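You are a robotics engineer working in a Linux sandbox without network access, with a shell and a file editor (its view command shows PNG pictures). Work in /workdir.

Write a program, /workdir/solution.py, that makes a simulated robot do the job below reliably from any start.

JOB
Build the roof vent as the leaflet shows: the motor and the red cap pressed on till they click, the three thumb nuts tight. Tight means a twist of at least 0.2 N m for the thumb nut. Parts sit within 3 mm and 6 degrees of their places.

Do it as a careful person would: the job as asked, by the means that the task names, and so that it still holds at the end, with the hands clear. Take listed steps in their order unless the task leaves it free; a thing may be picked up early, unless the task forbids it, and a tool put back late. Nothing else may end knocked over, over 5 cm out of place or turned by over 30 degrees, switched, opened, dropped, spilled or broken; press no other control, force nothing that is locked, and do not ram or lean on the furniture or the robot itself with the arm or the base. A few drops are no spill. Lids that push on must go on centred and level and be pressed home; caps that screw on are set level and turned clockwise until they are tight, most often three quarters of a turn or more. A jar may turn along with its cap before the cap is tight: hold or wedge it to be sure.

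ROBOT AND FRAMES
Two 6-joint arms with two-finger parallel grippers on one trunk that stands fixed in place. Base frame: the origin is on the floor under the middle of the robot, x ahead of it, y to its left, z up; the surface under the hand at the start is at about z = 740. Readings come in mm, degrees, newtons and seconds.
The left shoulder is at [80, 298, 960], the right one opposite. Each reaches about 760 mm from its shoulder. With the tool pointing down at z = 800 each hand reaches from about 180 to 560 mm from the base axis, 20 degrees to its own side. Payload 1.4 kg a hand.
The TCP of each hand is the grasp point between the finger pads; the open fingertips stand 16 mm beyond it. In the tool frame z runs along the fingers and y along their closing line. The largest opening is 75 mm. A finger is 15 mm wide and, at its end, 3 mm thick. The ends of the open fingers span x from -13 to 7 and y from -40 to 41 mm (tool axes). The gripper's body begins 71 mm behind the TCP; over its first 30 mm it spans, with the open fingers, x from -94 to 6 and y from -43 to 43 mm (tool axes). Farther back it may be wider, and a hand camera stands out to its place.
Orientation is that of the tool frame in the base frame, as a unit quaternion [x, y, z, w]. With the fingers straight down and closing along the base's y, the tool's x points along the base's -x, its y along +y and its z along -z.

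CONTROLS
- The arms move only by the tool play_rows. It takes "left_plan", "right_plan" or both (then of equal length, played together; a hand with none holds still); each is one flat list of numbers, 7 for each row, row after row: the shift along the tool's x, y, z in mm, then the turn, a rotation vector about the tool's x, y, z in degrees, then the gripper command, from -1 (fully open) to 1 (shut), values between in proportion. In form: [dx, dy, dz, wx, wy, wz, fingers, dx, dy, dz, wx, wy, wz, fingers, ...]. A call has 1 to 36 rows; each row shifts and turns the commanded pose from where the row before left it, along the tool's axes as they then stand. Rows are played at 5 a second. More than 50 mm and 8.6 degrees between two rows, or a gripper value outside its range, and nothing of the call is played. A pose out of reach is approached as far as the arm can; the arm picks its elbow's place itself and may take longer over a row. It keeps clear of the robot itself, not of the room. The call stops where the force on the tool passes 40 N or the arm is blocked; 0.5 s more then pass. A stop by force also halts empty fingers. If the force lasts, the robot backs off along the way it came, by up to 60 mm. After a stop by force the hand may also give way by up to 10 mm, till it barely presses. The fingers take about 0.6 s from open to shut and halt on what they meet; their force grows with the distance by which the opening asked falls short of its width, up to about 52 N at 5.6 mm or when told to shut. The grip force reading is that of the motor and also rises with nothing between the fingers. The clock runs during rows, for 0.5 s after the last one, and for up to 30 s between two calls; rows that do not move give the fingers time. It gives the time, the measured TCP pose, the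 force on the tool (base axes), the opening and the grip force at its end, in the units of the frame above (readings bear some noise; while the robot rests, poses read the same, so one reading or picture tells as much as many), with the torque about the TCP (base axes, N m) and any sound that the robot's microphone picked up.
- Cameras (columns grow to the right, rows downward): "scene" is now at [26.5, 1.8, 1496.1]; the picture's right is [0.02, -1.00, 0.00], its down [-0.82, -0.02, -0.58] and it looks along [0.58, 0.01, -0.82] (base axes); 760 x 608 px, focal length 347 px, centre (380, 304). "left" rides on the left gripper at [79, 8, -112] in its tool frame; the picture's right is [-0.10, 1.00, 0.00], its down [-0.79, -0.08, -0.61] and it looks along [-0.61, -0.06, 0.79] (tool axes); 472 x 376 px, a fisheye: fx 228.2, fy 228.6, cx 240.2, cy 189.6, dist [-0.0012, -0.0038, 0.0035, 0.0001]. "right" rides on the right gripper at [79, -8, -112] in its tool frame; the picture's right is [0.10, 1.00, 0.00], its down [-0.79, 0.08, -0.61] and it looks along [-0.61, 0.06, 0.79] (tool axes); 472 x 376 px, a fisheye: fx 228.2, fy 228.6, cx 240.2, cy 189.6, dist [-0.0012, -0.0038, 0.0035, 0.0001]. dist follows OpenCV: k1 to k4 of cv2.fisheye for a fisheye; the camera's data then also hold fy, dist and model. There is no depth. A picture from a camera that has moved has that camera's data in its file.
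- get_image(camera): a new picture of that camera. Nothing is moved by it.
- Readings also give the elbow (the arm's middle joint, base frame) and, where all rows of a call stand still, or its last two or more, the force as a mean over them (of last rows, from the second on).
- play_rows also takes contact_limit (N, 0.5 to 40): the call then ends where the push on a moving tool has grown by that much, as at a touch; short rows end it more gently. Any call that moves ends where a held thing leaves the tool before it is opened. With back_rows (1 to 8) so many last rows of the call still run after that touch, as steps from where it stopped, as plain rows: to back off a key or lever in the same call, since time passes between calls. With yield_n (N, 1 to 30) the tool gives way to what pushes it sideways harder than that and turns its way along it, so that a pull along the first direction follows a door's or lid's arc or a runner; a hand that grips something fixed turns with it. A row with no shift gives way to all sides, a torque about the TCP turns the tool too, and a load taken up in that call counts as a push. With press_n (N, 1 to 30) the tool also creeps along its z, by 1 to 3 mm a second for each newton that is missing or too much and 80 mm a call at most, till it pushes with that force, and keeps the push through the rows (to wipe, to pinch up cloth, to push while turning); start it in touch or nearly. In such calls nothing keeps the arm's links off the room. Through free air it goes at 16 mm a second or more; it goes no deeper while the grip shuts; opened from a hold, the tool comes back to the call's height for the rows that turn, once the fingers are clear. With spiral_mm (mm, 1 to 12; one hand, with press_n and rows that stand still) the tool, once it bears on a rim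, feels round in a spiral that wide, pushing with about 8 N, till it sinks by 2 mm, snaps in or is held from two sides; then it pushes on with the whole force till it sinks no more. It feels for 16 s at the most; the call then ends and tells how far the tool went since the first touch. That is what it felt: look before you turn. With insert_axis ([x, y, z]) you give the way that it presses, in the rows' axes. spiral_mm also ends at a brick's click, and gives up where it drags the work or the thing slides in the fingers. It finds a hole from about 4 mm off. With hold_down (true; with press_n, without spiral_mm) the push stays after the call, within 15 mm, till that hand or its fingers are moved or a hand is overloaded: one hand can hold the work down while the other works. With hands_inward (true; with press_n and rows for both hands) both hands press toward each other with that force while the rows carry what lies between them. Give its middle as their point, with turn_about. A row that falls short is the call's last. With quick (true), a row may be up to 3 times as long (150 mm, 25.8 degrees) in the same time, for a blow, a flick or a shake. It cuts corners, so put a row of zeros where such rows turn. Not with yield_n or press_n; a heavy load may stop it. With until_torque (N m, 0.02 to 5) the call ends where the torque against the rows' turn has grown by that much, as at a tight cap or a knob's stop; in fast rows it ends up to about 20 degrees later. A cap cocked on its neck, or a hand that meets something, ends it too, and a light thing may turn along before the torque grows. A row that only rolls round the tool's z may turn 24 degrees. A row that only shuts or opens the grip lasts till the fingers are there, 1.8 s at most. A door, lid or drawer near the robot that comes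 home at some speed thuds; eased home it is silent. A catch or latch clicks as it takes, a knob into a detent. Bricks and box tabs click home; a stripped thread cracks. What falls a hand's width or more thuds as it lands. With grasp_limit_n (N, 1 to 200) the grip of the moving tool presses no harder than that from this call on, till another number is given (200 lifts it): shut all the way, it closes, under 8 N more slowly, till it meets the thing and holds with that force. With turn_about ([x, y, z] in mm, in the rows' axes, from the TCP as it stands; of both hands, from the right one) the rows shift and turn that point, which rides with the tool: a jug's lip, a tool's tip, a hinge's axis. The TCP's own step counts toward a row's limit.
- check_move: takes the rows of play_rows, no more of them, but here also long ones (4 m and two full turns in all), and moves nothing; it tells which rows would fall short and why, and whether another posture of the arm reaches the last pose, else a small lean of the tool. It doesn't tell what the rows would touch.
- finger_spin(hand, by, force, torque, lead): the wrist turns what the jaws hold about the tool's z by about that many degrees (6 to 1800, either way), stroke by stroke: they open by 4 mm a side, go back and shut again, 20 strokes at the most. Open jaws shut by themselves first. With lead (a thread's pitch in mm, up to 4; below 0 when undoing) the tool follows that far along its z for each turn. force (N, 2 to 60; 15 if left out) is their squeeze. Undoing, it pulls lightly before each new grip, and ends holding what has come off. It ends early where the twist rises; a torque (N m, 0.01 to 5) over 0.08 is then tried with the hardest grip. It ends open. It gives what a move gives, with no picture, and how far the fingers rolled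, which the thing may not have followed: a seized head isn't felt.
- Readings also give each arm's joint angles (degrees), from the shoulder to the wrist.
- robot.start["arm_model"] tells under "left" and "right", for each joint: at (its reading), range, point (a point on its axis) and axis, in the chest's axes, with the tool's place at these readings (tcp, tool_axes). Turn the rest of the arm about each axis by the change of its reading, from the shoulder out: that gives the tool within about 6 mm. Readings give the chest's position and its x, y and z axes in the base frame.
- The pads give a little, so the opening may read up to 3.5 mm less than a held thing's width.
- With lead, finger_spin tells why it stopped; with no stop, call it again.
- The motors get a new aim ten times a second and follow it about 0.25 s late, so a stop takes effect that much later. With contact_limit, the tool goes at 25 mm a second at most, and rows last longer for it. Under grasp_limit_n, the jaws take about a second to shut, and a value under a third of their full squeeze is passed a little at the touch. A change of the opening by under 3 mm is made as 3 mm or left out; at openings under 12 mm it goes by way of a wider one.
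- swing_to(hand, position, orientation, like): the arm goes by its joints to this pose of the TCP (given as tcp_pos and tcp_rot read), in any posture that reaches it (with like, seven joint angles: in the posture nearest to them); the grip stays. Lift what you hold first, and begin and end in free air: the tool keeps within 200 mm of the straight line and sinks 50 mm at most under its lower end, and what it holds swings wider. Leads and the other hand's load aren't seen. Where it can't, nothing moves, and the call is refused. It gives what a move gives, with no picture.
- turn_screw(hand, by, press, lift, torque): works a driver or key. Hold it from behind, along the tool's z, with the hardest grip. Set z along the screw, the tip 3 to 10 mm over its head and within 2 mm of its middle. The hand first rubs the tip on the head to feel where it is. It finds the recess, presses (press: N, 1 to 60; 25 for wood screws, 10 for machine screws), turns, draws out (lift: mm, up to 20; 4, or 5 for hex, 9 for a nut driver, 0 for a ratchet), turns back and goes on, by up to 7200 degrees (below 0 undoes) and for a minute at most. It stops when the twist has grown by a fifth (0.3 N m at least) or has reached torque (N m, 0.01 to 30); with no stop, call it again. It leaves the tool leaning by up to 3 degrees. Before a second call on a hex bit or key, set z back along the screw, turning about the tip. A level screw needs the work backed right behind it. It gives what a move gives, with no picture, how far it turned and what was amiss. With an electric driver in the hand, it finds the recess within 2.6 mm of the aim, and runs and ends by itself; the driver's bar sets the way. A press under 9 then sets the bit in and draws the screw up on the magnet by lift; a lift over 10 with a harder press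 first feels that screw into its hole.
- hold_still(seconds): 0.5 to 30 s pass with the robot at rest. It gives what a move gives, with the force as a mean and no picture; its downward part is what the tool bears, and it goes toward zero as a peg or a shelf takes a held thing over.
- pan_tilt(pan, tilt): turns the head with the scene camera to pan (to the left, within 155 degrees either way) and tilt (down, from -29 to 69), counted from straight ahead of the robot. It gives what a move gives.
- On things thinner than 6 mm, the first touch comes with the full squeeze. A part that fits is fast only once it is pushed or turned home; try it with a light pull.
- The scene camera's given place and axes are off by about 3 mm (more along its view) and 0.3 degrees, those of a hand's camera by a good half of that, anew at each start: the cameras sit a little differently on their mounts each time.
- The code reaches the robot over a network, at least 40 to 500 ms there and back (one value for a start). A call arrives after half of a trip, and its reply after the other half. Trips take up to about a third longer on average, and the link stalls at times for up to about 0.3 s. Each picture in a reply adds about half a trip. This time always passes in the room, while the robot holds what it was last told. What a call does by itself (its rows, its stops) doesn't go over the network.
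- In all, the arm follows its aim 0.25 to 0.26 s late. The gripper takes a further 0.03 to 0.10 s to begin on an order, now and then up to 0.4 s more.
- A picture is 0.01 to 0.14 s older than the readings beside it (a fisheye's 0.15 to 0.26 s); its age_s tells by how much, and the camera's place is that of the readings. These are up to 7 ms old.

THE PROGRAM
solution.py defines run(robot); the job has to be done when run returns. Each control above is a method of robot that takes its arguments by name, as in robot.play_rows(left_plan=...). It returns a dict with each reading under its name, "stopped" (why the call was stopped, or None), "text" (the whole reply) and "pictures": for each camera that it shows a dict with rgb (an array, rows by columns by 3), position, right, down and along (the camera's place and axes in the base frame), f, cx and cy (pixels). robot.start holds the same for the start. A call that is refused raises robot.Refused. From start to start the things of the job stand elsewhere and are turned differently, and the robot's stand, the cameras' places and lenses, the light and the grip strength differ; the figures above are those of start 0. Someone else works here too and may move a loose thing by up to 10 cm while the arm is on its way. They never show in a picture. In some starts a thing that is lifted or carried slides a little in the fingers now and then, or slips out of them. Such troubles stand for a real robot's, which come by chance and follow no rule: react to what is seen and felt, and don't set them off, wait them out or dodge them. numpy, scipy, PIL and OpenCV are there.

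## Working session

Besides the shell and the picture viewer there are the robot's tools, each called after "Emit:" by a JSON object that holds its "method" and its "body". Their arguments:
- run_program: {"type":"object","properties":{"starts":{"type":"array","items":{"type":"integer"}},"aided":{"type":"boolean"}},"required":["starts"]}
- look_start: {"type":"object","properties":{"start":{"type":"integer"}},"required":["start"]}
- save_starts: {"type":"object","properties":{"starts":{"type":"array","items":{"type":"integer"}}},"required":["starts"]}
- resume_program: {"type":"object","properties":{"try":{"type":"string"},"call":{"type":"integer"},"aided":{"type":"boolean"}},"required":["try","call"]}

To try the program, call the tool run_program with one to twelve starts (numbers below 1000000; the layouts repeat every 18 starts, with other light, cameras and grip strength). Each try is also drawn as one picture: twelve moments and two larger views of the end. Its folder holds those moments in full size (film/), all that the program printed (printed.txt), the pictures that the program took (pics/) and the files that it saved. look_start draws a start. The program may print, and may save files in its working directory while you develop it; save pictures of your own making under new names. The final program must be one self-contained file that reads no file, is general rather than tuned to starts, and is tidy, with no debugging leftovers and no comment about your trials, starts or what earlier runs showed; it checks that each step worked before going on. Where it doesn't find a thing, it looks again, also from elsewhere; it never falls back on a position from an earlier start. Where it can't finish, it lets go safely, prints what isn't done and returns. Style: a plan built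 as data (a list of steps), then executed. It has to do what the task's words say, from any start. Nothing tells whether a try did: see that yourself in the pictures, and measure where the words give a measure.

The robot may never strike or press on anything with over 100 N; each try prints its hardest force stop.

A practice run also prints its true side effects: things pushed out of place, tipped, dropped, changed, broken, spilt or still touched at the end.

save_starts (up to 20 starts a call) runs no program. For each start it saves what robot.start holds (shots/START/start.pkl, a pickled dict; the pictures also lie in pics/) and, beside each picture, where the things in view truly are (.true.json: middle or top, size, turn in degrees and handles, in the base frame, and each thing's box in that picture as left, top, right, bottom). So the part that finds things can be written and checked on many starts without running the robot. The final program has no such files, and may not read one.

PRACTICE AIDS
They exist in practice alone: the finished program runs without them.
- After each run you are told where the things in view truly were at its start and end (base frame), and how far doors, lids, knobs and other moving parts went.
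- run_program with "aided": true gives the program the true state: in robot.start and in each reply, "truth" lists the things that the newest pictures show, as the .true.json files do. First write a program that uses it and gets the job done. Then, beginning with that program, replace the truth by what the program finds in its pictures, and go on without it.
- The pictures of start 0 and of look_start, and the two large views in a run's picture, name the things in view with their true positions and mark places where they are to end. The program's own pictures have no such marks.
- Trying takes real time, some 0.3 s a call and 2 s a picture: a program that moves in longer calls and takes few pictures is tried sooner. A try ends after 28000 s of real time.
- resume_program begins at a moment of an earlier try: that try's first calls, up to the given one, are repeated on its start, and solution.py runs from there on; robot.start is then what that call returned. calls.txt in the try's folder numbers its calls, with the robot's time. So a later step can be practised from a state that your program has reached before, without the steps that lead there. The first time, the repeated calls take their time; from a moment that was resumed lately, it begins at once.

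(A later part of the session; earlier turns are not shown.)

```bash
cd /workdir && cat src/e_arm.py src/f_bench.py
```

```text
# ---------------------------------------------------------------- arms

REST = np.array([287, 272, 1006])      # where a hand rests; there its TCP is read truest
SPARE = 14      # with less than this left to stretch, an arm is hard to steer


class Arm:
    """One arm: its readings, its calibration, its hand and camera, and its moves.

    Joint angles q are always as read; poses are the true ones, as far as the calibration knows.
    """
    # Spread of the calibration's terms: joint offsets, sag, gearing, slack, then shifts of shoulder and tool.
    SLACK = np.array([.12, .1, .12, .15, .25, .25])
    SPREAD = np.r_[.5, 1.2, 1.2, 3, 1.7, 2.5, 1, 1, 1, [.15] * 6, SLACK, 20, 20, 20, 1, 1, 1]
    STIFFNESS = np.radians([80, 80, 80, 10, 10, 10]) * 1000   # N mm per degree
    FRICTION = np.array([[.5, .44, 1.15, 1.5, .9, .92], [.62, .44, 1.3, 1.8, 1.12, 1.02]])   # degrees, forward and back
    DRAG = np.array([0, 0, 0, .44, .44, .44])   # rows by which the wrist trails the arm
    PULSE_START = np.array([1.2, 1.55, 1.5, 1.25, 1.45, 1.3])
    PULSE_GAIN = np.array([.45, .85, .8, .55, .5, .5])
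    PULSE_NOISE = np.array([.07, .12, .14, .12, .08, .08])

    def __init__(self, robot, name, pair):
        self.robot, self.name, self.pair, self.side = robot, name, pair, 1 if name == 'left' else -1
        self.chain = Chain(self.side)
        self.terms, self.covariance = np.zeros(len(self.SPREAD)), np.diag(self.SPREAD ** 2)
        H = self.sensitivity(self.chain.ik(REST * [1, self.side, 1], leaning(0, 0)))[:3]
        self.covariance -= self.covariance @ H.T @ np.linalg.solve(H @ self.covariance @ H.T + 4 ** 2 * EYE3, H @ self.covariance)
        self.extra_lead, self.extra_kick = np.zeros((2, 6)), np.zeros((2, 6))
        self.hand = Node(PALM)
        self.fingers = [Node(shape, parent=self.hand) for shape in FINGERS.values()]
        self.q, self.opening, self.held, self.clicked = None, 75.0, None, False
        self.adrift, self.calls = False, 0      # whether the commanded pose is in doubt; calls since it was last set
        self.read(robot.start)
        self.aim = p, R = self.chain.fk(self.q)
        picture = robot.start['pictures'][name]
        self.mount = (picture['position'] - p) @ R      # where the readings have the camera
        self.camera = Camera(None, self.mount, R.T @ axes_of(picture), self.hand)

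    # ---- readings and calibration

    def read(self, reply):
        get = lambda key: np.array(reply[f'{self.name}_{key}'], float)
        q = np.delete(get('joint angles'), 2)
        p, R = self.chain.fk(q)
        miss = np.r_[get('tcp_pos') - p, rotvec(Rotation.from_quat(get('tcp_rot')).as_matrix() @ R.T)]
        J = self.chain.jacobian(q)
        q = q + np.linalg.solve(J.T @ J + 3 * np.eye(6), J.T @ miss)
        if self.q is not None:
            keep = np.ones(len(self.terms))
            keep[15:21] = np.exp(-abs(q - self.q) / 4 - .02)
            self.terms = self.terms * keep
            self.covariance = self.covariance * np.outer(keep, keep) + np.diag((1 - keep ** 2) * self.SPREAD ** 2)
        self.q, self.gap, self.twist = q, float(get('finger_gap')), get('torque')[2]
        self.hand.put(*self.pose(q))
        for finger, side in zip(self.fingers, FINGERS):
            finger.p = np.array([0, side * self.gap / 2, 0])

    def joint_errors(self, q):
        """What each of the calibration's joint terms adds to each joint's angle."""
        p, R = self.chain.fk(q)
        load = self.chain.jacobian(q, p - 110 * R[:, 2])[2] / [1, 7.5, 4.5, 1.5, 1, 1]
        return np.hstack([np.eye(6), np.diag(load)[:, 1:4], np.diag(q - [20, 40, 75, 40, 90, 0]) / 30, np.eye(6)])

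    def pose(self, q):
        p, R = self.chain.fk(q + self.joint_errors(q) @ self.terms[:21])
        return p + self.terms[21:24] + R @ self.terms[24:], R

    def solve(self, p, R):
        """Joint angles for a pose, or None."""
        q = true = self.chain.ik(p - self.terms[21:24] - R @ self.terms[24:], R)
        for _ in range(0 if true is None else 2):
            q = true - self.joint_errors(q) @ self.terms[:21]
        return q

    def room(self, p, R):
        return self.chain.room(self.solve(p, R))

    def spare(self, p, R):
        """How much farther the arm could stretch from a pose, by its readings and in truth."""
        return min(self.chain.spare(self.solve(p, R)), self.chain.spare(self.chain.ik(p, R)) + 10)

    def sensitivity(self, q):
        errors = self.joint_errors(q)
        shifts = np.vstack([np.hstack([EYE3, self.pose(q)[1]]), np.zeros((3, 6))])
        return np.hstack([self.chain.jacobian(q + errors @ self.terms[:21]) @ errors, shifts])

    def doubt(self):
        """The ways in which the hand's pose may be off."""
        H = self.sensitivity(self.q)
        return np.linalg.cholesky(H @ self.covariance @ H.T)

    def learn(self, spread):
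        """Updates the calibration (a Kalman filter) so that it gives the pose to which the hand was just fitted."""
        H = self.sensitivity(self.q)
        before = H @ self.covariance @ H.T
        gain = self.covariance @ H.T @ np.linalg.inv(before)
        self.covariance = self.covariance + gain @ (spread - before) @ gain.T
        for _ in range(3):
            p, R = self.pose(self.q)
            self.terms = self.terms + gain @ np.r_[self.hand.p - p, rotvec(self.hand.R @ R.T)]

    def picture(self):
        """A view from the hand; it is taken again if the arm has crept since it was last read."""
        for _ in range(3):
            picture, (p, R) = self.robot.get_image(camera=self.name)['pictures'][self.name], self.chain.fk(self.q)
            if norm(p + R @ self.mount - picture['position']) < 1.6:
                break
            self.read(self.robot.hold_still(seconds=.5))
        return View(picture, self.camera)

    # ---- moves

    def strain(self, q, force):
        """How far the joints' commands must lie beyond them for the tool to push with this force."""
        return np.degrees(force @ self.chain.jacobian(q)[:3]) / self.STIFFNESS

    def lead(self, q, way):
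        """How far the commands must run ahead of the joints, against friction, to move them this way."""
        p, R = self.chain.fk(q)
        friction = self.FRICTION + self.extra_lead
        friction[:, 1] -= self.chain.jacobian(q, p - 110 * R[:, 2])[2, 1] * np.array([.143, .235])
        return np.clip(way, -1, 1) * np.where(way > 0, *friction)

    def play(self, commands, openings=None, touch=False, **options):
        """Commands these joint angles (and finger gaps), one row each, or more where a row would be too long.

        Tells why the rows were stopped, if they were; unless a touch is expected, that is trouble.
        """
        if self.adrift or (self.calls > 12 and not touch):
            self.settle()
        rows, limit, stopped = [], 3 if options.get('quick') else 1, None
        load = 0 if self.held is None else self.held.kind.weight
        for q, opening in zip(commands, [self.opening] * len(commands) if openings is None else openings):
            (p0, R0), (p1, R1) = self.aim, self.chain.fk(q + self.strain(q, load * UP))
            turn = rotvec(R0.T @ R1)
            n = int(max(norm(p1 - p0) / 48, norm(turn) / 8.4) / limit) + 1
            rows += [[*(p1 - p0) @ R0 @ rot(turn * k / n) / n, *turn / n, 1 - opening / 37.5] for k in range(n)]
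            self.aim, self.opening = (p1, R1), opening
        while rows and not stopped:
            self.adrift, self.calls = True, self.calls + 1
            reply = self.robot.play_rows(**{f'{self.name}_plan': np.ravel(rows[:36]).tolist()}, **options)
            stopped, rows = reply['stopped'] or ('out of reach' if 'out of reach' in reply['text'] else None), rows[36:]
            self.adrift, self.clicked = bool(stopped), self.clicked or 'snap' in (reply.get('heard') or '')
            for arm in self.pair:
                arm.read(reply)
        if self.held is not None and self.gap < max(self.held.kind.width - 8, .6):
            part, self.held = self.held, None
            part.attach(None)
            raise Lost(f'the {part.kind.name} slipped out of the fingers')
        if stopped and not touch:
            raise Trouble(f'the {self.name} arm was stopped ({stopped})')
        return stopped

    def settle(self):
        """Makes the present pose the commanded one; stops, and rows at the limit of its reach, shift the latter."""
        p, R = self.chain.fk(self.q)
        if self.adrift:
            self.aim = p, R
        with contextlib.suppress(self.robot.Refused):
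            self.read(self.robot.swing_to(hand=self.name, position=p.tolist(), orientation=Rotation.from_matrix(R).as_quat().tolist(),
                                          like=np.insert(self.q, 2, 0).tolist()))
            self.aim, self.adrift, self.calls = (p, R), False, 0

    def course(self, waypoints, step):
        """Joint angles along the waypoints, at most step apart at the TCP, slowing down toward the end."""
        qs = np.array([self.q, *waypoints])
        lengths = [max(norm(move[:3]), 6 * norm(move[3:]), 4 * abs(b - a).max(), 1e-6)
                   for a, b in zip(qs, qs[1:]) for move in [self.chain.jacobian((a + b) / 2) @ (b - a)]]
        marks, left = np.r_[0, np.cumsum(lengths)], [0.0]
        while left[-1] < marks[-1]:
            left.append(left[-1] + min(step, 5 + .6 * left[-1], 10 + .5 * max(marks[-1] - left[-1], 0)))
        at = marks[-1] * (1 - np.array(left[::-1]) / left[-1])
        return np.stack([np.interp(at, marks, column) for column in qs.T], 1)

    def chase(self, qs, press=0):
        """Commands that take the joints from the first of these angles through the others, a row each."""
        steps = np.diff(qs, axis=0)
        way = np.sign(steps) * (np.ptp(qs, axis=0) > .25)
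        speeds = (np.vstack([0 * steps[:1], steps]) + np.vstack([steps, 0 * steps[:1]])) / 2
        return [q + self.lead(q, w) + self.DRAG * speed + self.strain(q, -press * UP)
                for q, w, speed in zip(qs, [.8 * way[0], *way], speeds)] + [qs[-1] + self.lead(qs[-1], way[-1])]

    def move(self, waypoints, step=40, opening=None, touch=False):
        """Goes through joint waypoints, and learns from where it ends how far the commands must lead."""
        qs = self.course(waypoints, step)
        way, commands = np.sign(qs[-1] - qs[-2]), self.chase(qs) + [qs[-1]]
        self.play(commands, None if opening is None else [opening] * len(commands), touch)
        if not touch:
            short = (qs[-1] - self.q) * way
            self.adrift |= abs(qs[-1] - self.q).max() > 1.3
            telling = (abs(qs[-1] - qs[max(len(qs) - 5, 0)]) > 1.5) & (abs(short) < 1.2)
            self.extra_lead[(way < 0).astype(int), range(6)] += .2 * short * telling
            self.extra_lead = self.extra_lead.clip(-.4 * self.FRICTION.max(0) - .2, .8)

    def path(self, poses):
        qs = [self.solve(p, R) for p, R in poses]
        if min(map(self.chain.room, qs)) < min(-1, self.chain.room(self.q) - .5):
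            raise Trouble(f'the {self.name} arm cannot reach there')
        return qs

    def line(self, p, R, start=None):
        """Joint waypoints along the straight line to a pose."""
        p0, R0 = start or self.hand.pose()
        turn = rotvec(R @ R0.T)
        n = int(max(norm(p - p0) / 20, norm(turn) / 6)) + 1
        return self.path((p0 + (p - p0) * k / n, rot(turn * k / n) @ R0) for k in range(1, n + 1))

    def go(self, p, R, step=15, **options):
        self.move(self.line(p, R), step, **options)

    def lift(self, height, back=0, touch=False):
        self.go(self.hand.p + height * UP - back * flat(facing(self.hand.R)), self.hand.R, 9, touch=touch)

    def pulse(self, change):
        """Jogs the joints by about so much: a short kick past their friction, then back to rest."""
        q, back = self.q, (change < 0).astype(int)
        kick = self.PULSE_START * self.lead(q, np.sign(change)) + np.sign(change) * self.extra_kick[back, range(6)] + change / self.PULSE_GAIN
        self.play([q + kick, q + change], quick=True)
        short = (q + change - self.q) * np.sign(change)
        self.extra_kick[back, range(6)] += .6 * np.clip(short, -.5, .5) + .12 * (short > .8 * abs(change))
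        self.extra_kick = self.extra_kick.clip(-.8, 1.2)

    def trim(self, p, R, at=None, tolerance=1.0, weights=(1, 1, .6, .6, .6, .3), tries=8):
        """Jogs the hand to a pose, judged at a point that rides with it; tells whether it got within the tolerance."""
        self.path([(p, R)])
        at, weights = self.hand.local(self.hand.p if at is None else at), np.array(weights)
        for left in range(tries, -1, -1):
            point = self.hand.world(at)
            miss = weights * np.r_[p + R @ at - point, rotvec(R @ self.hand.R.T)]
            if norm(miss) < tolerance or not left:
                return norm(miss) < tolerance
            J = weights[:, None] * self.chain.jacobian(self.q, self.chain.fk(self.q)[0] + point - self.hand.p)
            plans = []
            for used in np.array(list(itertools.product((0, 1), repeat=6))[1:]):
                change = np.linalg.solve((J * used).T @ (J * used) + .3 * np.eye(6), (J * used).T @ miss)
                noise = norm(J * used * (self.PULSE_NOISE + .15 * abs(change)))
                plans.append((np.hypot(norm(miss - J @ change), noise), change))
            change = min(plans, key=lambda plan: plan[0])[1]
            if self.chain.room(self.q + change) < min(1, self.chain.room(self.q)):
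                return False
            self.pulse(change / max(1, abs(change).max() / 1.5))

    def dip(self, depth):
        """Lowers the hand (or lifts it) by the shoulder alone, which keeps the other joints where they are."""
        change = np.eye(6)[1] * depth / -self.chain.jacobian(self.q)[2, 1]
        lead = self.q + self.lead(self.q, np.sign(change))
        self.play([lead + k * change for k in (0, .25, .5, .75, 1, 1)] + [self.q + change], touch=True)

    def drift(self):
        """How far the hand moves to the side for each millimetre of a dip."""
        way = self.chain.jacobian(self.q)[:3, 1]
        return way / -way[2] + UP

    def push(self, force):
        """Presses straight down with about this force, and eases off."""
        strain = self.strain(self.q, -force * UP)
        strain[3:] = strain[3:].clip(-5, 5)
        strain += self.lead(self.q, np.eye(6)[1])
        self.play([self.q + k * strain for k in (.3, .55, .8, 1, 1, 1, .5, 0)], touch=True)

    def wiggle(self, force=3):
        """Presses down lightly while a growing push to the side goes round, so that a held part finds its hole."""
        lead = self.q + self.lead(self.q, np.eye(6)[1])
        pushes = [(1.5 + k / 8.5) * flat(60 * k) - force * min(1, (k + 1) / 4) * UP for k in range(18)]
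        self.play([lead + self.strain(self.q, push) for push in (0 * UP, *pushes, -force * UP, -force * UP)], touch=True)

    def jaws(self, opening, squeeze=200, rows=3):
< truncated lines 268-271 >
...------------------------- what is known of the bench

LOOSE = (4, 4, 0, 0, 0, 3)
STANDING = (.7, .7, .3, .5, .5, 0)
GIVE = (1, 1, 2.5, .5, .5, .5)
WHOLE_TABLE = grid((160, 160), (480, 160), 0) + [590, 0, TABLE]
VIEWPOINTS = (-30, 35, 70, 190), (-60, 50, 110, 165), (-5, 45, 60, 165)    # of the vent: heading, lean, distance, height
ELBOW_ROOM = 75
STAND = 165, 900    # the robot's stand ends at this x and this height
OPEN_HAND = cKDTree(hand_points(75))


class Bench:
    """The things on the table and the two arms: finds, measures and gets about."""

    def __init__(self, robot):
        self.robot = robot
        self.arms = []
        self.arms += [Arm(robot, name, self.arms) for name in ('left', 'right')]
        self.left, self.right = self.arms
        self.vent, self.board = Node(VENT.shape, kind=VENT), Node(BOARD.shape, kind=BOARD)
        self.parts = {name: Node(kind.shape, at, parent=self.board, kind=kind) for name, (kind, at) in ON_BOARD.items()}
        self.parts |= {name: Node(kind.shape, kind=kind) for name, kind in ON_TABLE.items()}
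        self.head = Camera()

    def things(self):
        return [self.vent, self.board, *self.parts.values()]

    def loose(self):
        """The things that stand on the table by themselves."""
        return [thing for thing in self.things()[1:] if thing.parent is None]

    def scene(self):
        return self.things() + [node for arm in self.arms for node in (arm.hand, *arm.fingers)]

    def riders(self, thing):
        return [other for other in self.things() if other.rides_on(thing)]

    def other(self, arm):
        return self.right if arm is self.left else self.left

    def hidden(self, part, eye):
        """What share of a standing part's top the other parts hide from this place."""
        X = part.world(ring(part.kind.radius, part.kind.height))
        return np.any([other.shape.hides(other.local(X), other.local(eye), -1, 2) for other in self.parts.values()
                       if other is not part], 0).mean()

    # ---- getting about

    def clearance(self, p, R, gap, ignore=()):
        """How far a hand at this pose keeps from the table, the robot's stand and the things."""
        X = hand_points(gap) @ R.T + p
        near = [thing for thing in self.things() if thing not in ignore and norm((thing.pose()[0] - p)[:2]) < thing.kind.radius + 220]
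        return min([X[:, 2].min() - TABLE, (X[:, ::2] - STAND).max(1).min()] + [thing.shape.distance(thing.local(X)) for thing in near])

    def aloft(self, arm, p, R):
        """Joint angles for a pose raised till the hand and its load pass over everything; it leans more if it must."""
        load = [] if arm.held is None else [arm.held.shape.vertices @ arm.held.R.T + arm.held.p]
        X = np.vstack([hand_points(75), *load])
        cruise = max(thing.pose()[0][2] + thing.kind.height for thing in self.riders(self.vent)) + 28
        for spare, extra in itertools.product((SPARE, -99), range(0, 40, 3)):
            turned = R @ rot([0, -extra, 0])
            pose = np.r_[p[:2], max(p[2], cruise - (X @ turned[2]).min())], turned
            if arm.room(*pose) > 3 and arm.spare(*pose) > spare:
                return arm.solve(*pose)
        raise Trouble(f'the {arm.name} arm cannot reach there')

    def route(self, arm, p, R):
        """Joint waypoints up, across and down to a pose; the arm swings where it is least stretched."""
        if norm((p - arm.hand.p)[:2]) < 25 and norm(rotvec(R @ arm.hand.R.T)) < 12:
            return arm.line(p, R)
        up, over = self.aloft(arm, *arm.hand.pose()), self.aloft(arm, p, R)
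        shares = [.2, *[.7] * 5] if over[2] > up[2] else [.8, *[.3] * 5]
        return arm.line(*arm.pose(up)) + [up + shares * (over - up), over] + arm.line(p, R, arm.pose(over))

    def crowded(self, arm, route):
        """Whether this route takes the hand too near the other one."""
        gaps = [self.apart(arm.pose(q), self.other(arm).hand.pose()) for q in arm.course(route, 30)]
        return min(gaps) < min(gaps[0] - 5, ELBOW_ROOM - 10)

    def travel(self, arm, p, R, opening=None):
        """Takes a hand to a pose; the other hand, if idle and in the way, is parked first."""
        route, other = self.route(arm, p, R), self.other(arm)
        if other.held is None and norm(p - self.berth(arm)) > 1 and self.crowded(arm, route):
            self.park(other)
        arm.move(route, opening=opening)

    @staticmethod
    def apart(one, other):
        """How far apart two hands at these poses are, up to 100 mm."""
        X = (hand_points(75) @ one[1].T + one[0] - other[0]) @ other[1]
        return min(OPEN_HAND.query(X, distance_upper_bound=100)[0].min(), 100)

    @staticmethod
    def berth(arm):
        return np.array([240, 450 * arm.side, 1000])

    def park(self, arm):
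        if norm(self.berth(arm) - arm.hand.p) > 30:
            self.travel(arm, self.berth(arm), leaning(20 * arm.side, 12))

    # ---- finding things

    def lookouts(self):
        """Views of the whole table: from the head, with the arms out of the way, and then from each hand."""
        for arm in self.arms:
            self.park(arm)
        for pan, tilt in ((5, 52), (20, 44)):
            self.robot.pan_tilt(pan=pan, tilt=tilt)
            picture = self.robot.get_image(camera='scene')['pictures']['scene']
            self.head.put(picture['position'], axes_of(picture))
            yield View(picture, self.head)
        for arm in self.arms:
            self.travel(arm, np.array([520, 240 * arm.side, 1000]), leaning(0, 20), 75)
            yield arm.picture()
            self.park(arm)

    def footing(self, thing, X):
        """The height at which a thing would stand at each of these places, and whether it is free to stand there."""
        free = abs(self.vent.local(X)[:, :2]).max(1) > (0 if thing is self.vent else 110)
        if thing.kind is None or thing.kind.radius > 40:
            return X[:, 2], free
        for other in self.things():
            if other.kind is thing.kind and other is not thing:
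                free &= norm((X - other.pose()[0])[:, :2], axis=1) > 2 * thing.kind.radius
        return TABLE + BOARD.height * (abs(self.board.local(X)[:, :2]) < [103, 52]).all(1), free

    def rank(self, view, thing, starts, reach, step, blur):
        """Tries the thing round each start (place, yaw); gives the best (score, place, yaw) of each, best first."""
        bodies, shifts, hits = self.riders(thing) or [thing], grid((reach, step), (reach, step), 0, 0, 0, 0), []
        scene = bodies + [finger for arm in self.arms if view.node is arm.camera for finger in arm.fingers]
        for p, yaw in starts:
            thing.p, thing.R = p, rot_z(yaw)
            level, free = self.footing(thing, p + shifts[:, :3])
            shifts[:, 2] = level - p[2]
            scores = np.where(free, sweep(view, bodies, scene, p, shifts, blur, 2 * blur), -1)
            hits.append((scores.max(), p + shifts[scores.argmax(), :3], yaw))
        return sorted(hits, key=lambda hit: -hit[0])

    def locate(self, view, thing, centres):
        """Sets the thing to its likeliest place within 80 mm of the centres, and tells how well that is borne out.

        The board looks much like the table, so it is found by way of a nut that stands on it.
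        """
        period = thing.kind.period or 1
        if thing is self.board:
            spots = [nut.p for nut in self.riders(thing) if nut.kind is NUT]
            seeds = self.rank(view, Node(NUT.shape), [(centre + BOARD.height * UP, 0) for centre in centres], 80, 5, 1.5)[:2]
            starts = [(p - rot_z(yaw) @ spot, yaw) for _, p, _ in seeds for spot in spots for yaw in range(0, 360, 8)]
            starts.append((np.r_[thing.p[:2], TABLE], heading(thing.R[:, 0])))
        else:
            yaws, coarse = (-16, 0, 16) if 1 < period < 60 else (0,), (8, 2.5) if thing.kind.radius > 40 else (4, 1.2)
            seeds = self.rank(view, thing, itertools.product(centres, yaws), 80, *coarse)[:3]
            starts = [(p, yaw) for _, p, _ in seeds for yaw in np.arange(-(period // 2), period / 2, 4)]
        best = self.rank(view, thing, starts, 8, 2.5, 1.5)[:3]
        score, thing.p, yaw = self.rank(view, thing, [(p, yaw + turn) for _, p, yaw in best for turn in (-4, -2, 0, 2, 4)], 6, 1.5, 1)[0]
        thing.R = rot_z(yaw)
        Fit([view], self.riders(thing), self.riders(thing), {thing: LOOSE}, (2, 1.5))
        if thing is self.vent:
            view.balance(thing.world(ring(88, FLANGE)))
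        return score

    def find(self, things, *areas):
        """Finds these things in these areas or anywhere on the table, from one lookout after another."""
        for view in self.lookouts():
            for centres in (*areas, WHOLE_TABLE):
                things = [thing for thing in things if self.locate(view, thing, centres) < .5 * thing.kind.clarity]
                if not things:
                    return
        raise Lost(f'the {things[0].kind.name} is nowhere to be seen')

    def search(self, part):
        """Finds a lost part again: on the board, which may have been moved, or by itself."""
        around = lambda thing: box((-70, 70), (-70, 70), (TABLE,)) + thing.pose()[0] * [1, 1, 0]
        place = part.p if part.parent is self.board else None
        if place is not None:
            self.find([self.board], around(self.board))
        part.attach(None)
        self.find([part], around(part))
        if place is not None and norm((self.board.local(part.p) - place)[:2]) < 10:
            part.parent, part.p, part.R = self.board, place, EYE3

    # ---- measuring with the hand cameras

    def measure(self, views, free, guesses=({},), touching=None, reaches=(6, 4, 2.5, 1.5, 1.5)):
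        """Fits the hands that took these views, and the free things, to them and to the vent.

        A guess gives nodes the poses to start from; a later guess counts only if it fits clearly
        better than the first. What a touching hand shows is not learnt: the arm gives under load.
        """
        arms = [arm for arm in self.arms if any(view.node is arm.camera for view in views)]
        bodies = [thing for thing in self.things() if any(thing.rides_on(node) for node in (self.vent, *free))]
        origins = {arm.hand: arm.pose(arm.q) for arm in arms if arm is not touching}
        free = free | {arm.hand: np.hstack([arm.doubt(), np.diag(GIVE)]) if arm is touching else arm.doubt() for arm in arms}
        first = {node: (node.p, node.R) for node in free}

        def attempt(guess, reaches):
            for node, pose in (first | guess).items():
                node.p, node.R = pose
            return Fit(views, bodies, self.scene(), free, reaches, origins)

        fits = [attempt(guess, reaches) for guess in guesses]
        if fits[0].count[self.vent] > 60 and max(fit.share[self.vent] for fit in fits) < .75:
            fits.append(attempt({}, (14, 10, 8, *reaches)))
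        fit = max(fits, key=lambda fit: fit.merit + 4 * (fit is fits[0]))
        for node, pose in fit.poses.items():
            node.p, node.R = pose
        for arm in arms:
            if arm is not touching:
                arm.learn(fit.spread[arm.hand])
        return fit

    def overlook(self, arm, az, lean, distance, height):
        """Takes a hand to a viewpoint of the vent; the right hand's is the mirror image of the left one's."""
        self.travel(arm, self.vent.p - distance * flat(az * arm.side) + height * UP, leaning(az * arm.side, lean))

    def calibrate(self, arm):
        """Learns where the camera sits on the hand, and where the hand truly is, from views of the vent."""
        for k, viewpoint in enumerate(VIEWPOINTS):
            self.overlook(arm, *viewpoint)
            view = arm.picture()
            if k == 0:
                Fit([view], arm.fingers, [arm.hand, *arm.fingers], {arm.camera: (2, 2, 2, .15, .15, .15)}, (8, 6, 4, 3, 2, 1.5))
                for blur, reach, step in ((3.5, 8, 1), (2, 1.5, .5)):
                    eye, axes = arm.camera.pose()
                    guesses = grid(0, 0, 0, (reach, step), (reach, step), (min(reach, 6), 2 * step))
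                    guesses[:, 3:] = guesses[:, 3:] @ axes.T
                    turn = rot(-guesses[sweep(view, self.things(), self.scene(), eye, guesses, blur, 9).argmax(), 3:])
                    arm.hand.put(eye + turn @ (arm.hand.p - eye), turn @ arm.hand.R)
            if self.measure([view], {}, reaches=(8, 6, 4, 3, 2, 1.5, 1.5)).share[self.vent] < .5:
                raise Trouble(f'the {arm.name} camera does not find the vent')
            if k == 0:
                view.balance(self.vent.world(ring(88, FLANGE)))

    def prepare(self):
        self.find([self.vent, *self.loose()])
        self.calibrate(self.right)
        self.park(self.right)
        self.calibrate(self.left)

    def find_holes(self, views, dome):
        """Sets the dome's turn by its holes, which are dark spots on a circle; tells whether they showed."""
        turns, darkness = np.arange(0, 360, .25), 0
        X = dome.world([[STUD_CIRCLE * flat(turn + beside) + DOME_BRIM * UP for turn in turns] for beside in (0, -4.5, 4.5)])
        for view in views:
            uv, eye = view.pixels(X), view.node.pose()[0]
            seen = view.shows(uv).ravel()
            for other in self.scene():
                seen &= ~other.shape.hides(other.local(X.reshape(-1, 3) + 3 * UP), other.local(eye), -1, 2 * (other is not dome))
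            spot, *sides = np.log(sample(cv2.GaussianBlur(view.image, (0, 0), .7).sum(2) + 10, uv))
            darkness += (seen.reshape(3, -1).all(0) * (np.min(sides, 0) - spot)).clip(0, .5).reshape(3, -1).sum(0)
        darkness = gaussian_filter1d(darkness, 4, mode='wrap')
        if darkness.max() > .55:
            dome.R = dome.R @ rot_z(wrap(turns[darkness.argmax()], STUD_SPACING))
        return darkness.max() > .55

    def spot(self, arm, part, reach, least):
        """Measures a part that stands under the hand, within reach of its place; it is lost if too little of it shows."""
        view, thing = arm.picture(), self.board if part.parent is self.board else part
        free, guesses = {part: STANDING}, [{}]
        if thing.parent is None:
            pose, yaw = thing.pose(), heading(thing.R[:, 0])
            _, p, _ = self.rank(view, thing, [(thing.p, yaw)], reach, 2.5, 2)[0]
            turns = range(-6, 7, 2) if thing is self.board else grid((thing.kind.period / 2, 2))[:, 0]
            _, p, yaw = self.rank(view, thing, [(p, yaw + turn) for turn in turns], 3, 1.5, 1.2)[0]
            thing.p, thing.R = pose
            free[thing], guesses = LOOSE, [{}, {thing: (p, rot_z(yaw))}]
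        fit = self.measure([view], free, guesses)
        witness = part if fit.count[part] >= 8 else thing
        if fit.share[witness] < least * witness.kind.clarity:
            raise Lost(f'the {part.kind.name} is not where it was')
        if part.kind is DOME:
            self.find_holes([view], part)
```

```bash
cd /workdir && cat src/g_skills.py src/h_plan.py
```

```text
# ---------------------------------------------------------------- handling the parts

PITCH = 1.0
TIGHT, FIRM = .22, .4   # N m


@dataclass
class Grip:
    """How a hand stands to an upright part: its heading and lean, and to which side the part's axis lies."""
    az: float
    lean: float
    side: int = 1

    def pose(self, kind, foot):
        offset = kind.grip * UP - kind.ahead * flat(self.az) - self.side * kind.aside * flat(self.az + 90)
        return foot + offset, leaning(self.az, self.lean)


class Fitter(Bench):
    """Picks parts up, brings them to their seats and makes them fast."""

    def __init__(self, robot):
        super().__init__(robot)
        self.source = None      # where the held part was taken from, and at which heading of the hand
        self.goal = None        # the grip with which it goes to its seat
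        self.gripped_axis = UP  # its axis as the jaws took it, in the tool's axes
        self.brought = False    # whether the present step's part has been at the vent
        self.tried = []         # the headings from which it has been reached for

    def place(self, step, height):
        return self.vent.world([*step.axis[:2], height])

    def offset(self, step):
        """How far the step's part is beside its axis, and the height of its foot."""
        foot = self.vent.local(self.parts[step.part].pose()[0])
        return norm(foot[:2] - step.axis[:2]), foot[2]

    def height(self, step):
        return self.offset(step)[1]

    def entered(self, step):
        aside, height = self.offset(step)
        return aside < 3.5 and height < step.mouth - step.entry

    def is_set(self, step):
        """Whether the part was let go at the vent and last seen home; for a nut, on its stud."""
        aside, height = self.offset(step)
        if self.parts[step.part].parent is not self.vent or aside > 4:
            return False
        if step.fastening == 'snap' and not any(arm.clicked for arm in self.arms):
            return False
        return height < (step.mouth + 1 if step.fastening == 'thread' else step.seat + 3.5)

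    def holder(self):
        return next((arm for arm in self.arms if arm.held is not None), None)

    # ---- choosing grips

    def merit(self, arm, part, foot, grip, rise, gap):
        """How well a grip suits a part whose foot is at this place, and up to rise above it."""
        p, R = grip.pose(part.kind, foot)
        qs = [arm.solve(p + height * UP, R) for height in (0, rise)]
        room = min(map(arm.chain.room, qs))
        if room < 3:
            return -99
        clear, stretched = self.clearance(p, R, gap, [part]), max(65 - min(q[2] for q in qs), 0)
        return min(room, 12) + 3 * min(clear, 4) + .5 * min(clear, 14) - .3 * stretched - .06 * abs(qs[0][4] - 90)

    def rate_pick(self, arm, part, grip):
        """The merit of a grip on a standing part; a clear view counts, and so does a heading that has not failed yet."""
        merit = self.merit(arm, part, part.pose()[0], grip, 40, part.kind.width + 22)
        if merit > -20:
            p, R = grip.pose(part.kind, part.pose()[0])
            merit -= 6 * self.hidden(part, p + R @ arm.camera.p) + 3 * sum(abs(wrap(grip.az - az)) < 15 for az in self.tried)
        return merit

    def choose_stroke(self, arm, step):
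        """The best stroke for turning a nut: its merit, and the grips at which it begins and ends."""
        nut, foot, strokes = self.parts[step.part], self.place(step, step.seat), [(-99, None, None)]
        natural = heading(foot - arm.chain.points[0])

        def ease(grip, spare):
            p, R = grip.pose(NUT, foot)
            room = min(arm.room(p, R), arm.room(p + 6 * UP, R), 12)
            return room / 6 if room > 3 and arm.spare(p + 6 * UP, R) > spare and self.clearance(p, R, 40, [nut]) > 1.5 else 0

        for spare, penalty in ((SPARE, 0), (-99, 10)):
            for lean in (36, 40, 44, 48, 50, 52, 53, 54, 56, 58):
                grips = [Grip(natural + turn, lean) for turn in range(48, -49, -3)]
                for fits, run in itertools.groupby([(ease(grip, spare), grip) for grip in grips], lambda rated: rated[0] > 0):
                    eases, run = zip(*run)
                    if fits and len(run) > 6:
                        strokes.append((sum(eases) - .2 * abs(lean - 45) - penalty, run[0], run[-1]))
            if len(strokes) > 1:
                break
        return max(strokes, key=lambda stroke: stroke[0])

    def choose_grips(self, arm, step):
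        """The best pair of grips with one lean: its merit, the grip at the part's place and that at its seat."""
        part, seat, options = self.parts[step.part], self.place(step, step.seat), [(-99, None, None)]
        kind, natural, leans = part.kind, heading(seat - arm.chain.points[0]), range(22, 65, 3)
        rate = lambda grip: (self.merit(arm, part, seat, grip, step.mouth - step.seat + 15, kind.width + 12), grip)
        if kind is NUT:
            stroke, first, last = self.choose_stroke(arm, step)
            if first is None:
                return options[0]
            past_knob = lambda az: min(abs(wrap(az - heading(seat - self.vent.p))), 20)
            leans, middle = [first.lean], (first.az + last.az) / 2
            start = max(np.arange(last.az + 12, first.az - 5, 2), key=lambda az: past_knob(az) - .2 * abs(az - middle - 12))
        for lean, side in itertools.product(leans, (1, -1) if kind.aside else (1,)):
            grips = [Grip(heading(part.pose()[0] - arm.chain.points[0]) + turn, lean, side) for turn in range(-48, 49, 12)]
            picks = [(self.rate_pick(arm, part, grip), grip) for grip in grips]
            if kind is DOME:
                turn = self.misturn(part)
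                pairs = [(pick, rate(Grip(natural + wrap(pick[1].az + turn - natural, STUD_SPACING), lean))) for pick in picks]
            elif kind is NUT:
                pairs = itertools.product(picks, [(min(stroke, 30), Grip(start, lean))])
            else:
                pairs = itertools.product(picks, [rate(Grip(natural + turn, lean, side)) for turn in range(-48, 49, 12)])
            options += [(min(a[0], b[0]) + .3 * max(a[0], b[0]) - .12 * abs(lean - 35), a[1], b[1]) for a, b in pairs]
        return max(options, key=lambda option: option[0])

    def best(self, choose, step, arms):
        """The arm with the best choice, and that choice; the first of the arms is taken unless it is clearly worse."""
        merit, *choice = choose(arms[0], step)
        arm = arms[0]
        if merit < 25 and len(arms) > 1:
            rival, *its_choice = choose(arms[1], step)
            if rival > merit + 8:
                arm, merit, choice = arms[1], rival, its_choice
        if merit < -20:
            raise Trouble(f'no hand reaches both the {self.parts[step.part].kind.name} and its seat')
        return arm, *choice

    def misturn(self, dome):
        """How far the dome has to turn for its holes to meet the studs."""
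        return wrap(heading(self.vent.R[:, 0]) - heading(dome.pose()[1][:, 0]), STUD_SPACING)

    # ---- picking up and letting go

    def fetch(self, step):
        part = self.parts[step.part]
        kind, on_left = part.kind, self.vent.local(part.pose()[0])[1] > -100
        arm, grip, self.goal = self.best(self.choose_grips, step, self.arms if on_left else self.arms[::-1])
        p = grip.pose(kind, part.pose()[0])[0] - 25 * flat(grip.az)
        self.travel(arm, *arm.pose(self.aloft(arm, p, leaning(grip.az, min(grip.lean, 35)))), 75)
        self.spot(arm, part, 40, .55)
        arm, grip, self.goal = self.best(self.choose_grips, step, [arm])
        self.tried.append(grip.az)
        for height, pace, opening in ((30, 25, 75), (3, 15, kind.width + 26)):
            p, R = grip.pose(kind, part.pose()[0])
            arm.go(p + height * UP, R, pace, opening=opening)
            self.spot(arm, part, 12, .3)
        arm.trim(*grip.pose(kind, part.pose()[0]), tolerance=1.5)
        arm.jaws(0, kind.squeeze, 7)
        if not kind.pinched(arm.gap):
            arm.jaws(kind.width + 26)
            raise Lost(f'the jaws missed the {kind.name}')
        self.source = part.pose()[0], part.parent, grip.az
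        part.attach(arm.hand)
        arm.held, self.gripped_axis, self.brought = part, part.R[:, 2], False
        if not kind.aside:
            part.p[1] = 0       # the jaws centre it
        arm.lift(25)
        return arm

    def release(self, arm, parent):
        part, arm.held = arm.held, None
        part.attach(parent)
        arm.jaws(part.kind.width + 12)
        if part.kind is not NUT:
            arm.lift(35, back=8)

    def put_back(self, arm):
        """Sets the held part down where it was taken from."""
        foot, parent, az = self.source
        self.travel(arm, *self.bringing(arm, foot + 12 * UP, wrap(az - facing(arm.hand.R))))
        arm.trim(*self.bringing(arm, foot + 10 * UP), arm.held.pose()[0])
        arm.lift(-12, touch=True)
        self.release(arm, parent)

    # ---- bringing a part to its seat

    def watch(self, arm, step):
        """Brings the other hand's camera to look from the side at the spot where a hand will set its part."""
        watcher, az, target, options = self.other(arm), facing(arm.hand.R), self.place(step, step.mouth + 10), []
        poses = [self.bringing(arm, self.place(step, height)) for height in (step.seat, step.mouth, step.mouth + 25)]
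        offsets = [(stud - target) * [1, 1, 0] for stud in self.vent.world(STUDS)]
        best_turn = 60 if arm.held.kind is NUT else 90
        for turn, lean, distance in itertools.product(range(48, 137, 8), (35, 45), range(130, 260, 15)):
            way = flat(az + turn * arm.side)
            p, R = target - distance * way + 75 * UP, leaning(az + turn * arm.side, lean)
            room = watcher.room(p, R)
            if room > 3:
                open_view = min([28] + [abs(np.cross(way, d)[2]) for d in offsets if d @ way < -20])
                options.append((min(room, 10) - .12 * abs(turn - best_turn) + .3 * open_view - .1 * distance + .1 * lean, p, R))
        for _, p, R in sorted(options, key=lambda option: -option[0]):
            if all(self.apart(pose, (p, R)) > ELBOW_ROOM for pose in poses) and self.clearance(p, R, 75) > 15:
                with contextlib.suppress(Trouble):
                    route = self.route(watcher, p, R)
                    if not self.crowded(watcher, route):
                        break
        else:
            raise Trouble('the other hand finds no place to look from')
        watcher.move(route, opening=75)

    def bringing(self, arm, foot, spin=0):
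        """The hand's pose that has the held part upright with its foot at this place, turned by spin."""
        p, R = arm.held.pose()
        turn = rot_z(spin) @ onto(R[:, 2])
        return foot + turn @ (arm.hand.p - p), turn @ arm.hand.R

    def sight(self, arm, touching=False):
        """Measures the held part against the vent with both hands' cameras.

        It may have slid in the fingers. Where it touches, the hand is higher than it reads, and it may be all but hidden.
        """
        part, (p, R) = arm.held, arm.hand.pose()
        views, guesses = [arm.picture(), self.other(arm).picture()], [{}]
        part.R, tall = onto(part.R[:, 2], self.gripped_axis) @ part.R, part.kind.height > 20    # a short part's tilt does not show
        if touching:
            guesses += [{arm.hand: (p + give * UP, R)} for give in (3, 6)]
        else:
            slides = grid((12, 2), 0, (12, 2), 0, (15 * tall, 5), 0)
            sizes = norm(slides * [1, 1, 1, .4, .4, .4], axis=1)
            moves = np.hstack([slides[:, :3] @ R.T, slides[:, 3:] @ R.T])
            scores = sum(sweep(view, [part], self.scene(), p, moves, 1.5, 5) for view in views) - .005 * sizes
            if scores.max() > scores[sizes < 3].max() + .05:
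                slide = slides[scores.argmax()]
                guesses.append({part: (rot(slide[3:]) @ part.p + slide[:3], rot(slide[3:]) @ part.R)})
        fit = self.measure(views, {part: (1.5, .8, 1.5, *[1.2 if tall else .3] * 3)}, guesses, arm if touching else None)
        shown = fit.share[part] > .3 * part.kind.clarity
        if touching:
            return shown or fit.count[part] < 30
        if shown:
            if norm(np.cross(part.R[:, 2], self.gripped_axis)) > np.radians(4):
                self.gripped_axis = part.R[:, 2]
            if part.kind is DOME:
                self.find_holes(views, part)
        return shown

    def present(self, arm, step):
        """Carries the held part to just over its place, with the other hand looking on."""
        over, self.brought = self.place(step, max(step.mouth + 18, 72)), True
        self.travel(arm, *self.bringing(arm, over, wrap(self.goal.az - facing(arm.hand.R))))
        self.watch(arm, step)
        if not self.sight(arm):
            raise Trouble(f'the {arm.held.kind.name} does not show in the fingers')

    def align(self, arm, foot, tolerance=1.2):
        """Sets the held part upright with its foot at this place, looking again after each correction."""
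        part, keyed = arm.held, arm.held.kind is DOME
        for _ in range(4):
            p, R = self.bringing(arm, foot, self.misturn(part) if keyed else 0)
            if norm(p - arm.hand.p) > 12 or norm(rotvec(R @ arm.hand.R.T)) > 3:
                arm.go(p + 3 * UP, R)
            arm.trim(p, R, part.pose()[0], tolerance, (1, 1, .4, .6, .6, 1.3 if keyed else .2))
            before = part.pose()[0]
            self.sight(arm)
            moved, off = (norm((part.pose()[0] - place)[:2]) for place in (before, foot))
            if moved < tolerance and off < 1.5 * tolerance and not (keyed and abs(self.misturn(part)) > 1.2):
                break

    def enter(self, arm, step):
        """Gets the held part's foot past the mouth of its place; if it will not go in, tries a little to each side."""
        for ahead, aside in ((0, 0), (0, 0), (2, 0), (-2, 0), (0, 2), (0, -2)):
            shift = rot_z(facing(arm.hand.R)) @ [ahead, aside, 0]
            self.align(arm, self.place(step, step.mouth + 3) - 3 * arm.drift() + shift)
            arm.dip(self.height(step) - step.mouth + 3)
            arm.wiggle()
            if self.sight(arm, touching=True) and self.entered(step):
                return
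            arm.lift(step.mouth + 7 - self.height(step), touch=True)
        raise Trouble(f'the {arm.held.kind.name} does not go in')

    def lower(self, arm, step):
        arm.lift(step.seat - 2 - self.height(step), touch=True)
        if self.height(step) > step.seat + 4:
            arm.wiggle(4)

    # ---- the ways of making a part fast

    def slide(self, arm, step):
        """Takes the part as far down as the fingers have room; it slides the rest of the way by itself."""
        arm.lift(step.seat + 7 - self.height(step), touch=True)

    def rest(self, arm, step):
        self.lower(arm, step)
        arm.push(4)

    def snap(self, arm, step):
        self.lower(arm, step)
        for force in (12, 17, 22):
            if not arm.clicked:
                arm.push(force)
        if not arm.clicked:
            arm.play([arm.q] * 3, touch=True, press_n=28, insert_axis=(-UP @ arm.hand.R).tolist())
        if not arm.clicked:
            raise Trouble(f'the {arm.held.kind.name} does not click')

    def thread(self, arm, step):
        """Gives the nut the first bit of a turn, so that it stays on its stud."""
        foot, (p, R) = arm.held.pose()[0], arm.hand.pose()
        angle = max(wrap(self.best(self.choose_stroke, step, [arm])[2].az - facing(R)), -25)
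        turns = [rot_z(share * angle) for share in np.linspace(0, 1, 9)[1:]]
        qs = arm.course(arm.path((foot + turn @ (p - foot), turn @ R) for turn in turns), 20)
        arm.play(arm.chase(qs, 3), touch=True)

    def inspect(self, step):
        """Looks with both hands' cameras whether the part is on its axis, and how high; tells whether it shows there."""
        part, views = self.parts[step.part], [arm.picture() for arm in self.arms]
        height = step.mouth - 2.5 if step.fastening == 'thread' else step.seat + .5
        part.attach(self.vent)
        part.p, part.R = np.array([*step.axis[:2], height]), onto(part.R[:, 2]) @ part.R
        span = (step.mouth - step.seat) / 2
        moves = grid(0, 0, (span + 3, 1.5), 0, 0, (part.kind.period / 2, 4)) + (step.seat + span - height) * np.eye(6)[2]
        best = moves[sum(sweep(view, [part], self.scene(), part.pose()[0], moves, 1.3, 5) for view in views).argmax()]
        fit = self.measure(views, {part: (1, 1, 1.5, 1.5, 1.5, 2)}, [{}, {part: (part.p + best[:3], rot(best[3:]) @ part.R)}])
        return fit.share[part] > .35 * part.kind.clarity and self.offset(step)[0] < 4

    def install(self, step):
        arm = self.holder() or self.fetch(step)
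        if not self.entered(step):
            self.present(arm, step)
            self.enter(arm, step)
        getattr(self, step.fastening)(arm, step)
        self.release(arm, self.vent)
        if not self.inspect(step):
            raise Lost(f'the {self.parts[step.part].kind.name} does not show at its seat')
        if not self.is_set(step):
            raise Trouble(f'the {self.parts[step.part].kind.name} is not home')

    # ---- screwing a nut down

    def round_nut(self, arm, nut, start, end, lean):
        """Joint angles that take the hand round the nut from one heading to another, a row each."""
        n = int(abs(end - start) / 7.5) + 1
        shares = np.r_[0, (np.arange(n) + .5) / n, 1]
        return np.array(arm.path(Grip(start + (end - start) * share, lean).pose(NUT, nut.pose()[0]) for share in shares))

    def swing_round(self, arm, nut, grip):
        """Takes the open hand round the nut to a grip, and measures the nut's height from there unless the knob hides it."""
        qs = self.round_nut(arm, nut, facing(arm.hand.R), grip.az, grip.lean)
        arm.play([arm.q, *arm.chase(qs), qs[-1]], [NUT.width + 12] * (len(qs) + 3))
        self.measure([arm.picture()], {nut: (0, 0, .7, 0, 0, 0)})

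    def stroke(self, arm, nut, first, last, hard, torque):
        """Turns the nut from one grip to another; tells whether the jaws kept it, and whether it held against the twist."""
        self.swing_round(arm, nut, first)
        arm.trim(*first.pose(NUT, nut.pose()[0]), tolerance=3, weights=(.8, .8, 1, .3, .3, .1), tries=3)
        forth = [arm.q, *arm.chase(self.round_nut(arm, nut, first.az, last.az, first.lean), 1)]
        stopped = arm.play(forth, [NUT.width - (6.7 if hard else 5.2)] * len(forth), touch=True, until_torque=torque)
        kept = NUT.pinched(arm.gap)
        return kept, kept and ('torque' in (stopped or '') or arm.twist > .8 * TIGHT)

    def screw_down(self, step):
        """Turns the nut, stroke by stroke, till it is down and has held against the twist time after time."""
        nut = self.parts[step.part]
        arm, first, last = self.best(self.choose_stroke, step, sorted(self.arms, key=lambda arm: norm(arm.hand.p - nut.pose()[0])))
        self.park(self.other(arm))
        if norm(arm.hand.p - nut.pose()[0]) > 35:
            self.travel(arm, *last.pose(NUT, nut.pose()[0]), NUT.width + 12)
        nut.p, nut.R = np.array([*step.axis[:2], nut.p[2]]), EYE3
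        drop, due, signs, misses, held = PITCH * (first.az - last.az) / 360, nut.p[2], 0, 0, False
        while signs < 4:
            if due < step.seat - 4:
                raise Trouble('the nut does not come tight')
            torque = FIRM if held and signs >= 2 else TIGHT
            kept, held = self.stroke(arm, nut, first, last, signs > 0 or due < step.seat - 1, torque)
            due, misses = due - drop, 0 if kept else misses + 1
            if misses > 3:
                raise Lost('the jaws do not find the nut on its stud')
            if held:
                signs += nut.p[2] < step.seat + 2.5
            elif kept and torque == TIGHT:
                signs, nut.p[2] = max(signs - .5, 0), max(nut.p[2] - drop, step.seat)
        self.swing_round(arm, nut, Grip(last.az + 12, last.lean))
        if nut.p[2] > step.seat + 2.5:
            raise Trouble('the nut binds before it is down')
        arm.lift(25, back=6)

    # ---- whole steps

    def recover(self, step, trouble, again):
        """Gets ready for another go at a step. A part that keeps giving trouble in the fingers is set down, to be taken anew."""
        arm = self.holder()
        if arm is not None:
            if again:
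                self.put_back(arm)
            return
        for arm in self.arms:
            if arm.gap < 60:
                arm.jaws(min(arm.gap + 12, 75))
        if self.brought:
            for arm in sorted(self.arms, key=lambda arm: norm(arm.hand.p - self.vent.p)):
                self.overlook(arm, *VIEWPOINTS[1])
            if self.inspect(step):
                return
        if self.brought or isinstance(trouble, Lost):
            self.search(self.parts[step.part])

    def carry_out(self, step):
        """Does a step; after a mishap it sets things right and tries again, a few times."""
        mishap, self.tried = None, []
        self.brought = self.left.clicked = self.right.clicked = False
        for attempt in range(8):
            try:
                if mishap:
                    print(f'{step.part}: {mishap}; trying again')
                    self.recover(step, mishap, attempt % 2 == 0)
                if not self.is_set(step):
                    self.install(step)
                if step.fastening == 'thread':
                    self.screw_down(step)
                return
            except (Trouble, self.robot.Refused) as trouble:
                mishap = trouble
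        raise mishap

    def withdraw(self):
        """Sets down what is still held, and takes the hands away."""
        for arm in sorted(self.arms, key=lambda arm: arm.held is not None):
            with contextlib.suppress(Trouble, self.robot.Refused):
                if arm.held is not None:
                    self.put_back(arm)
            with contextlib.suppress(Trouble, self.robot.Refused):
                if arm.held is None:
                    arm.jaws(max(arm.opening, min(arm.gap + 12, 75)))
                    self.park(arm)


# ---------------------------------------------------------------- the plan

@dataclass(eq=False)
class Step:
    """Which part goes where on the vent base, and how it is made fast. Heights are its foot's, over the table."""
    part: str
    axis: np.ndarray
    mouth: float            # where it first meets what takes it
    seat: float             # where it is home
    fastening: str          # 'rest', 'slide', 'snap' or 'thread'
    entry: float = 3.5      # how far below the mouth it has surely gone in


def build_plan():
    middle = np.zeros(3)
    return [Step('motor', middle, HOLDER_TOP, 14.5, 'snap'),
            Step('wheel', middle, SHAFT_TOP, 61.5, 'rest'),
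            Step('cap', middle, SHAFT_TOP, 85.5, 'snap'),
            Step('screen', middle, COLLAR_TOP, 55, 'rest'),
            *[Step(f'sleeve {k}', stud, STUD_TOP, 55, 'slide') for k, stud in enumerate(STUDS)],
            Step('dome', middle, STUD_TOP - 22, 85.3, 'rest'),
            *[Step(f'nut {k}', stud, STUD_TOP + 2, 110.3, 'thread', entry=1.4) for k, stud in enumerate(STUDS)]]


def run(robot):
    fitter, plan = Fitter(robot), build_plan()
    try:
        fitter.prepare()
        while plan:
            fitter.carry_out(plan[0])
            plan.pop(0)
        print('The roof vent is built.')
    except (Trouble, robot.Refused) as trouble:
        print(f'Stopped: {trouble}. Not done: {", ".join(step.part for step in plan)}.')
    fitter.withdraw()
```

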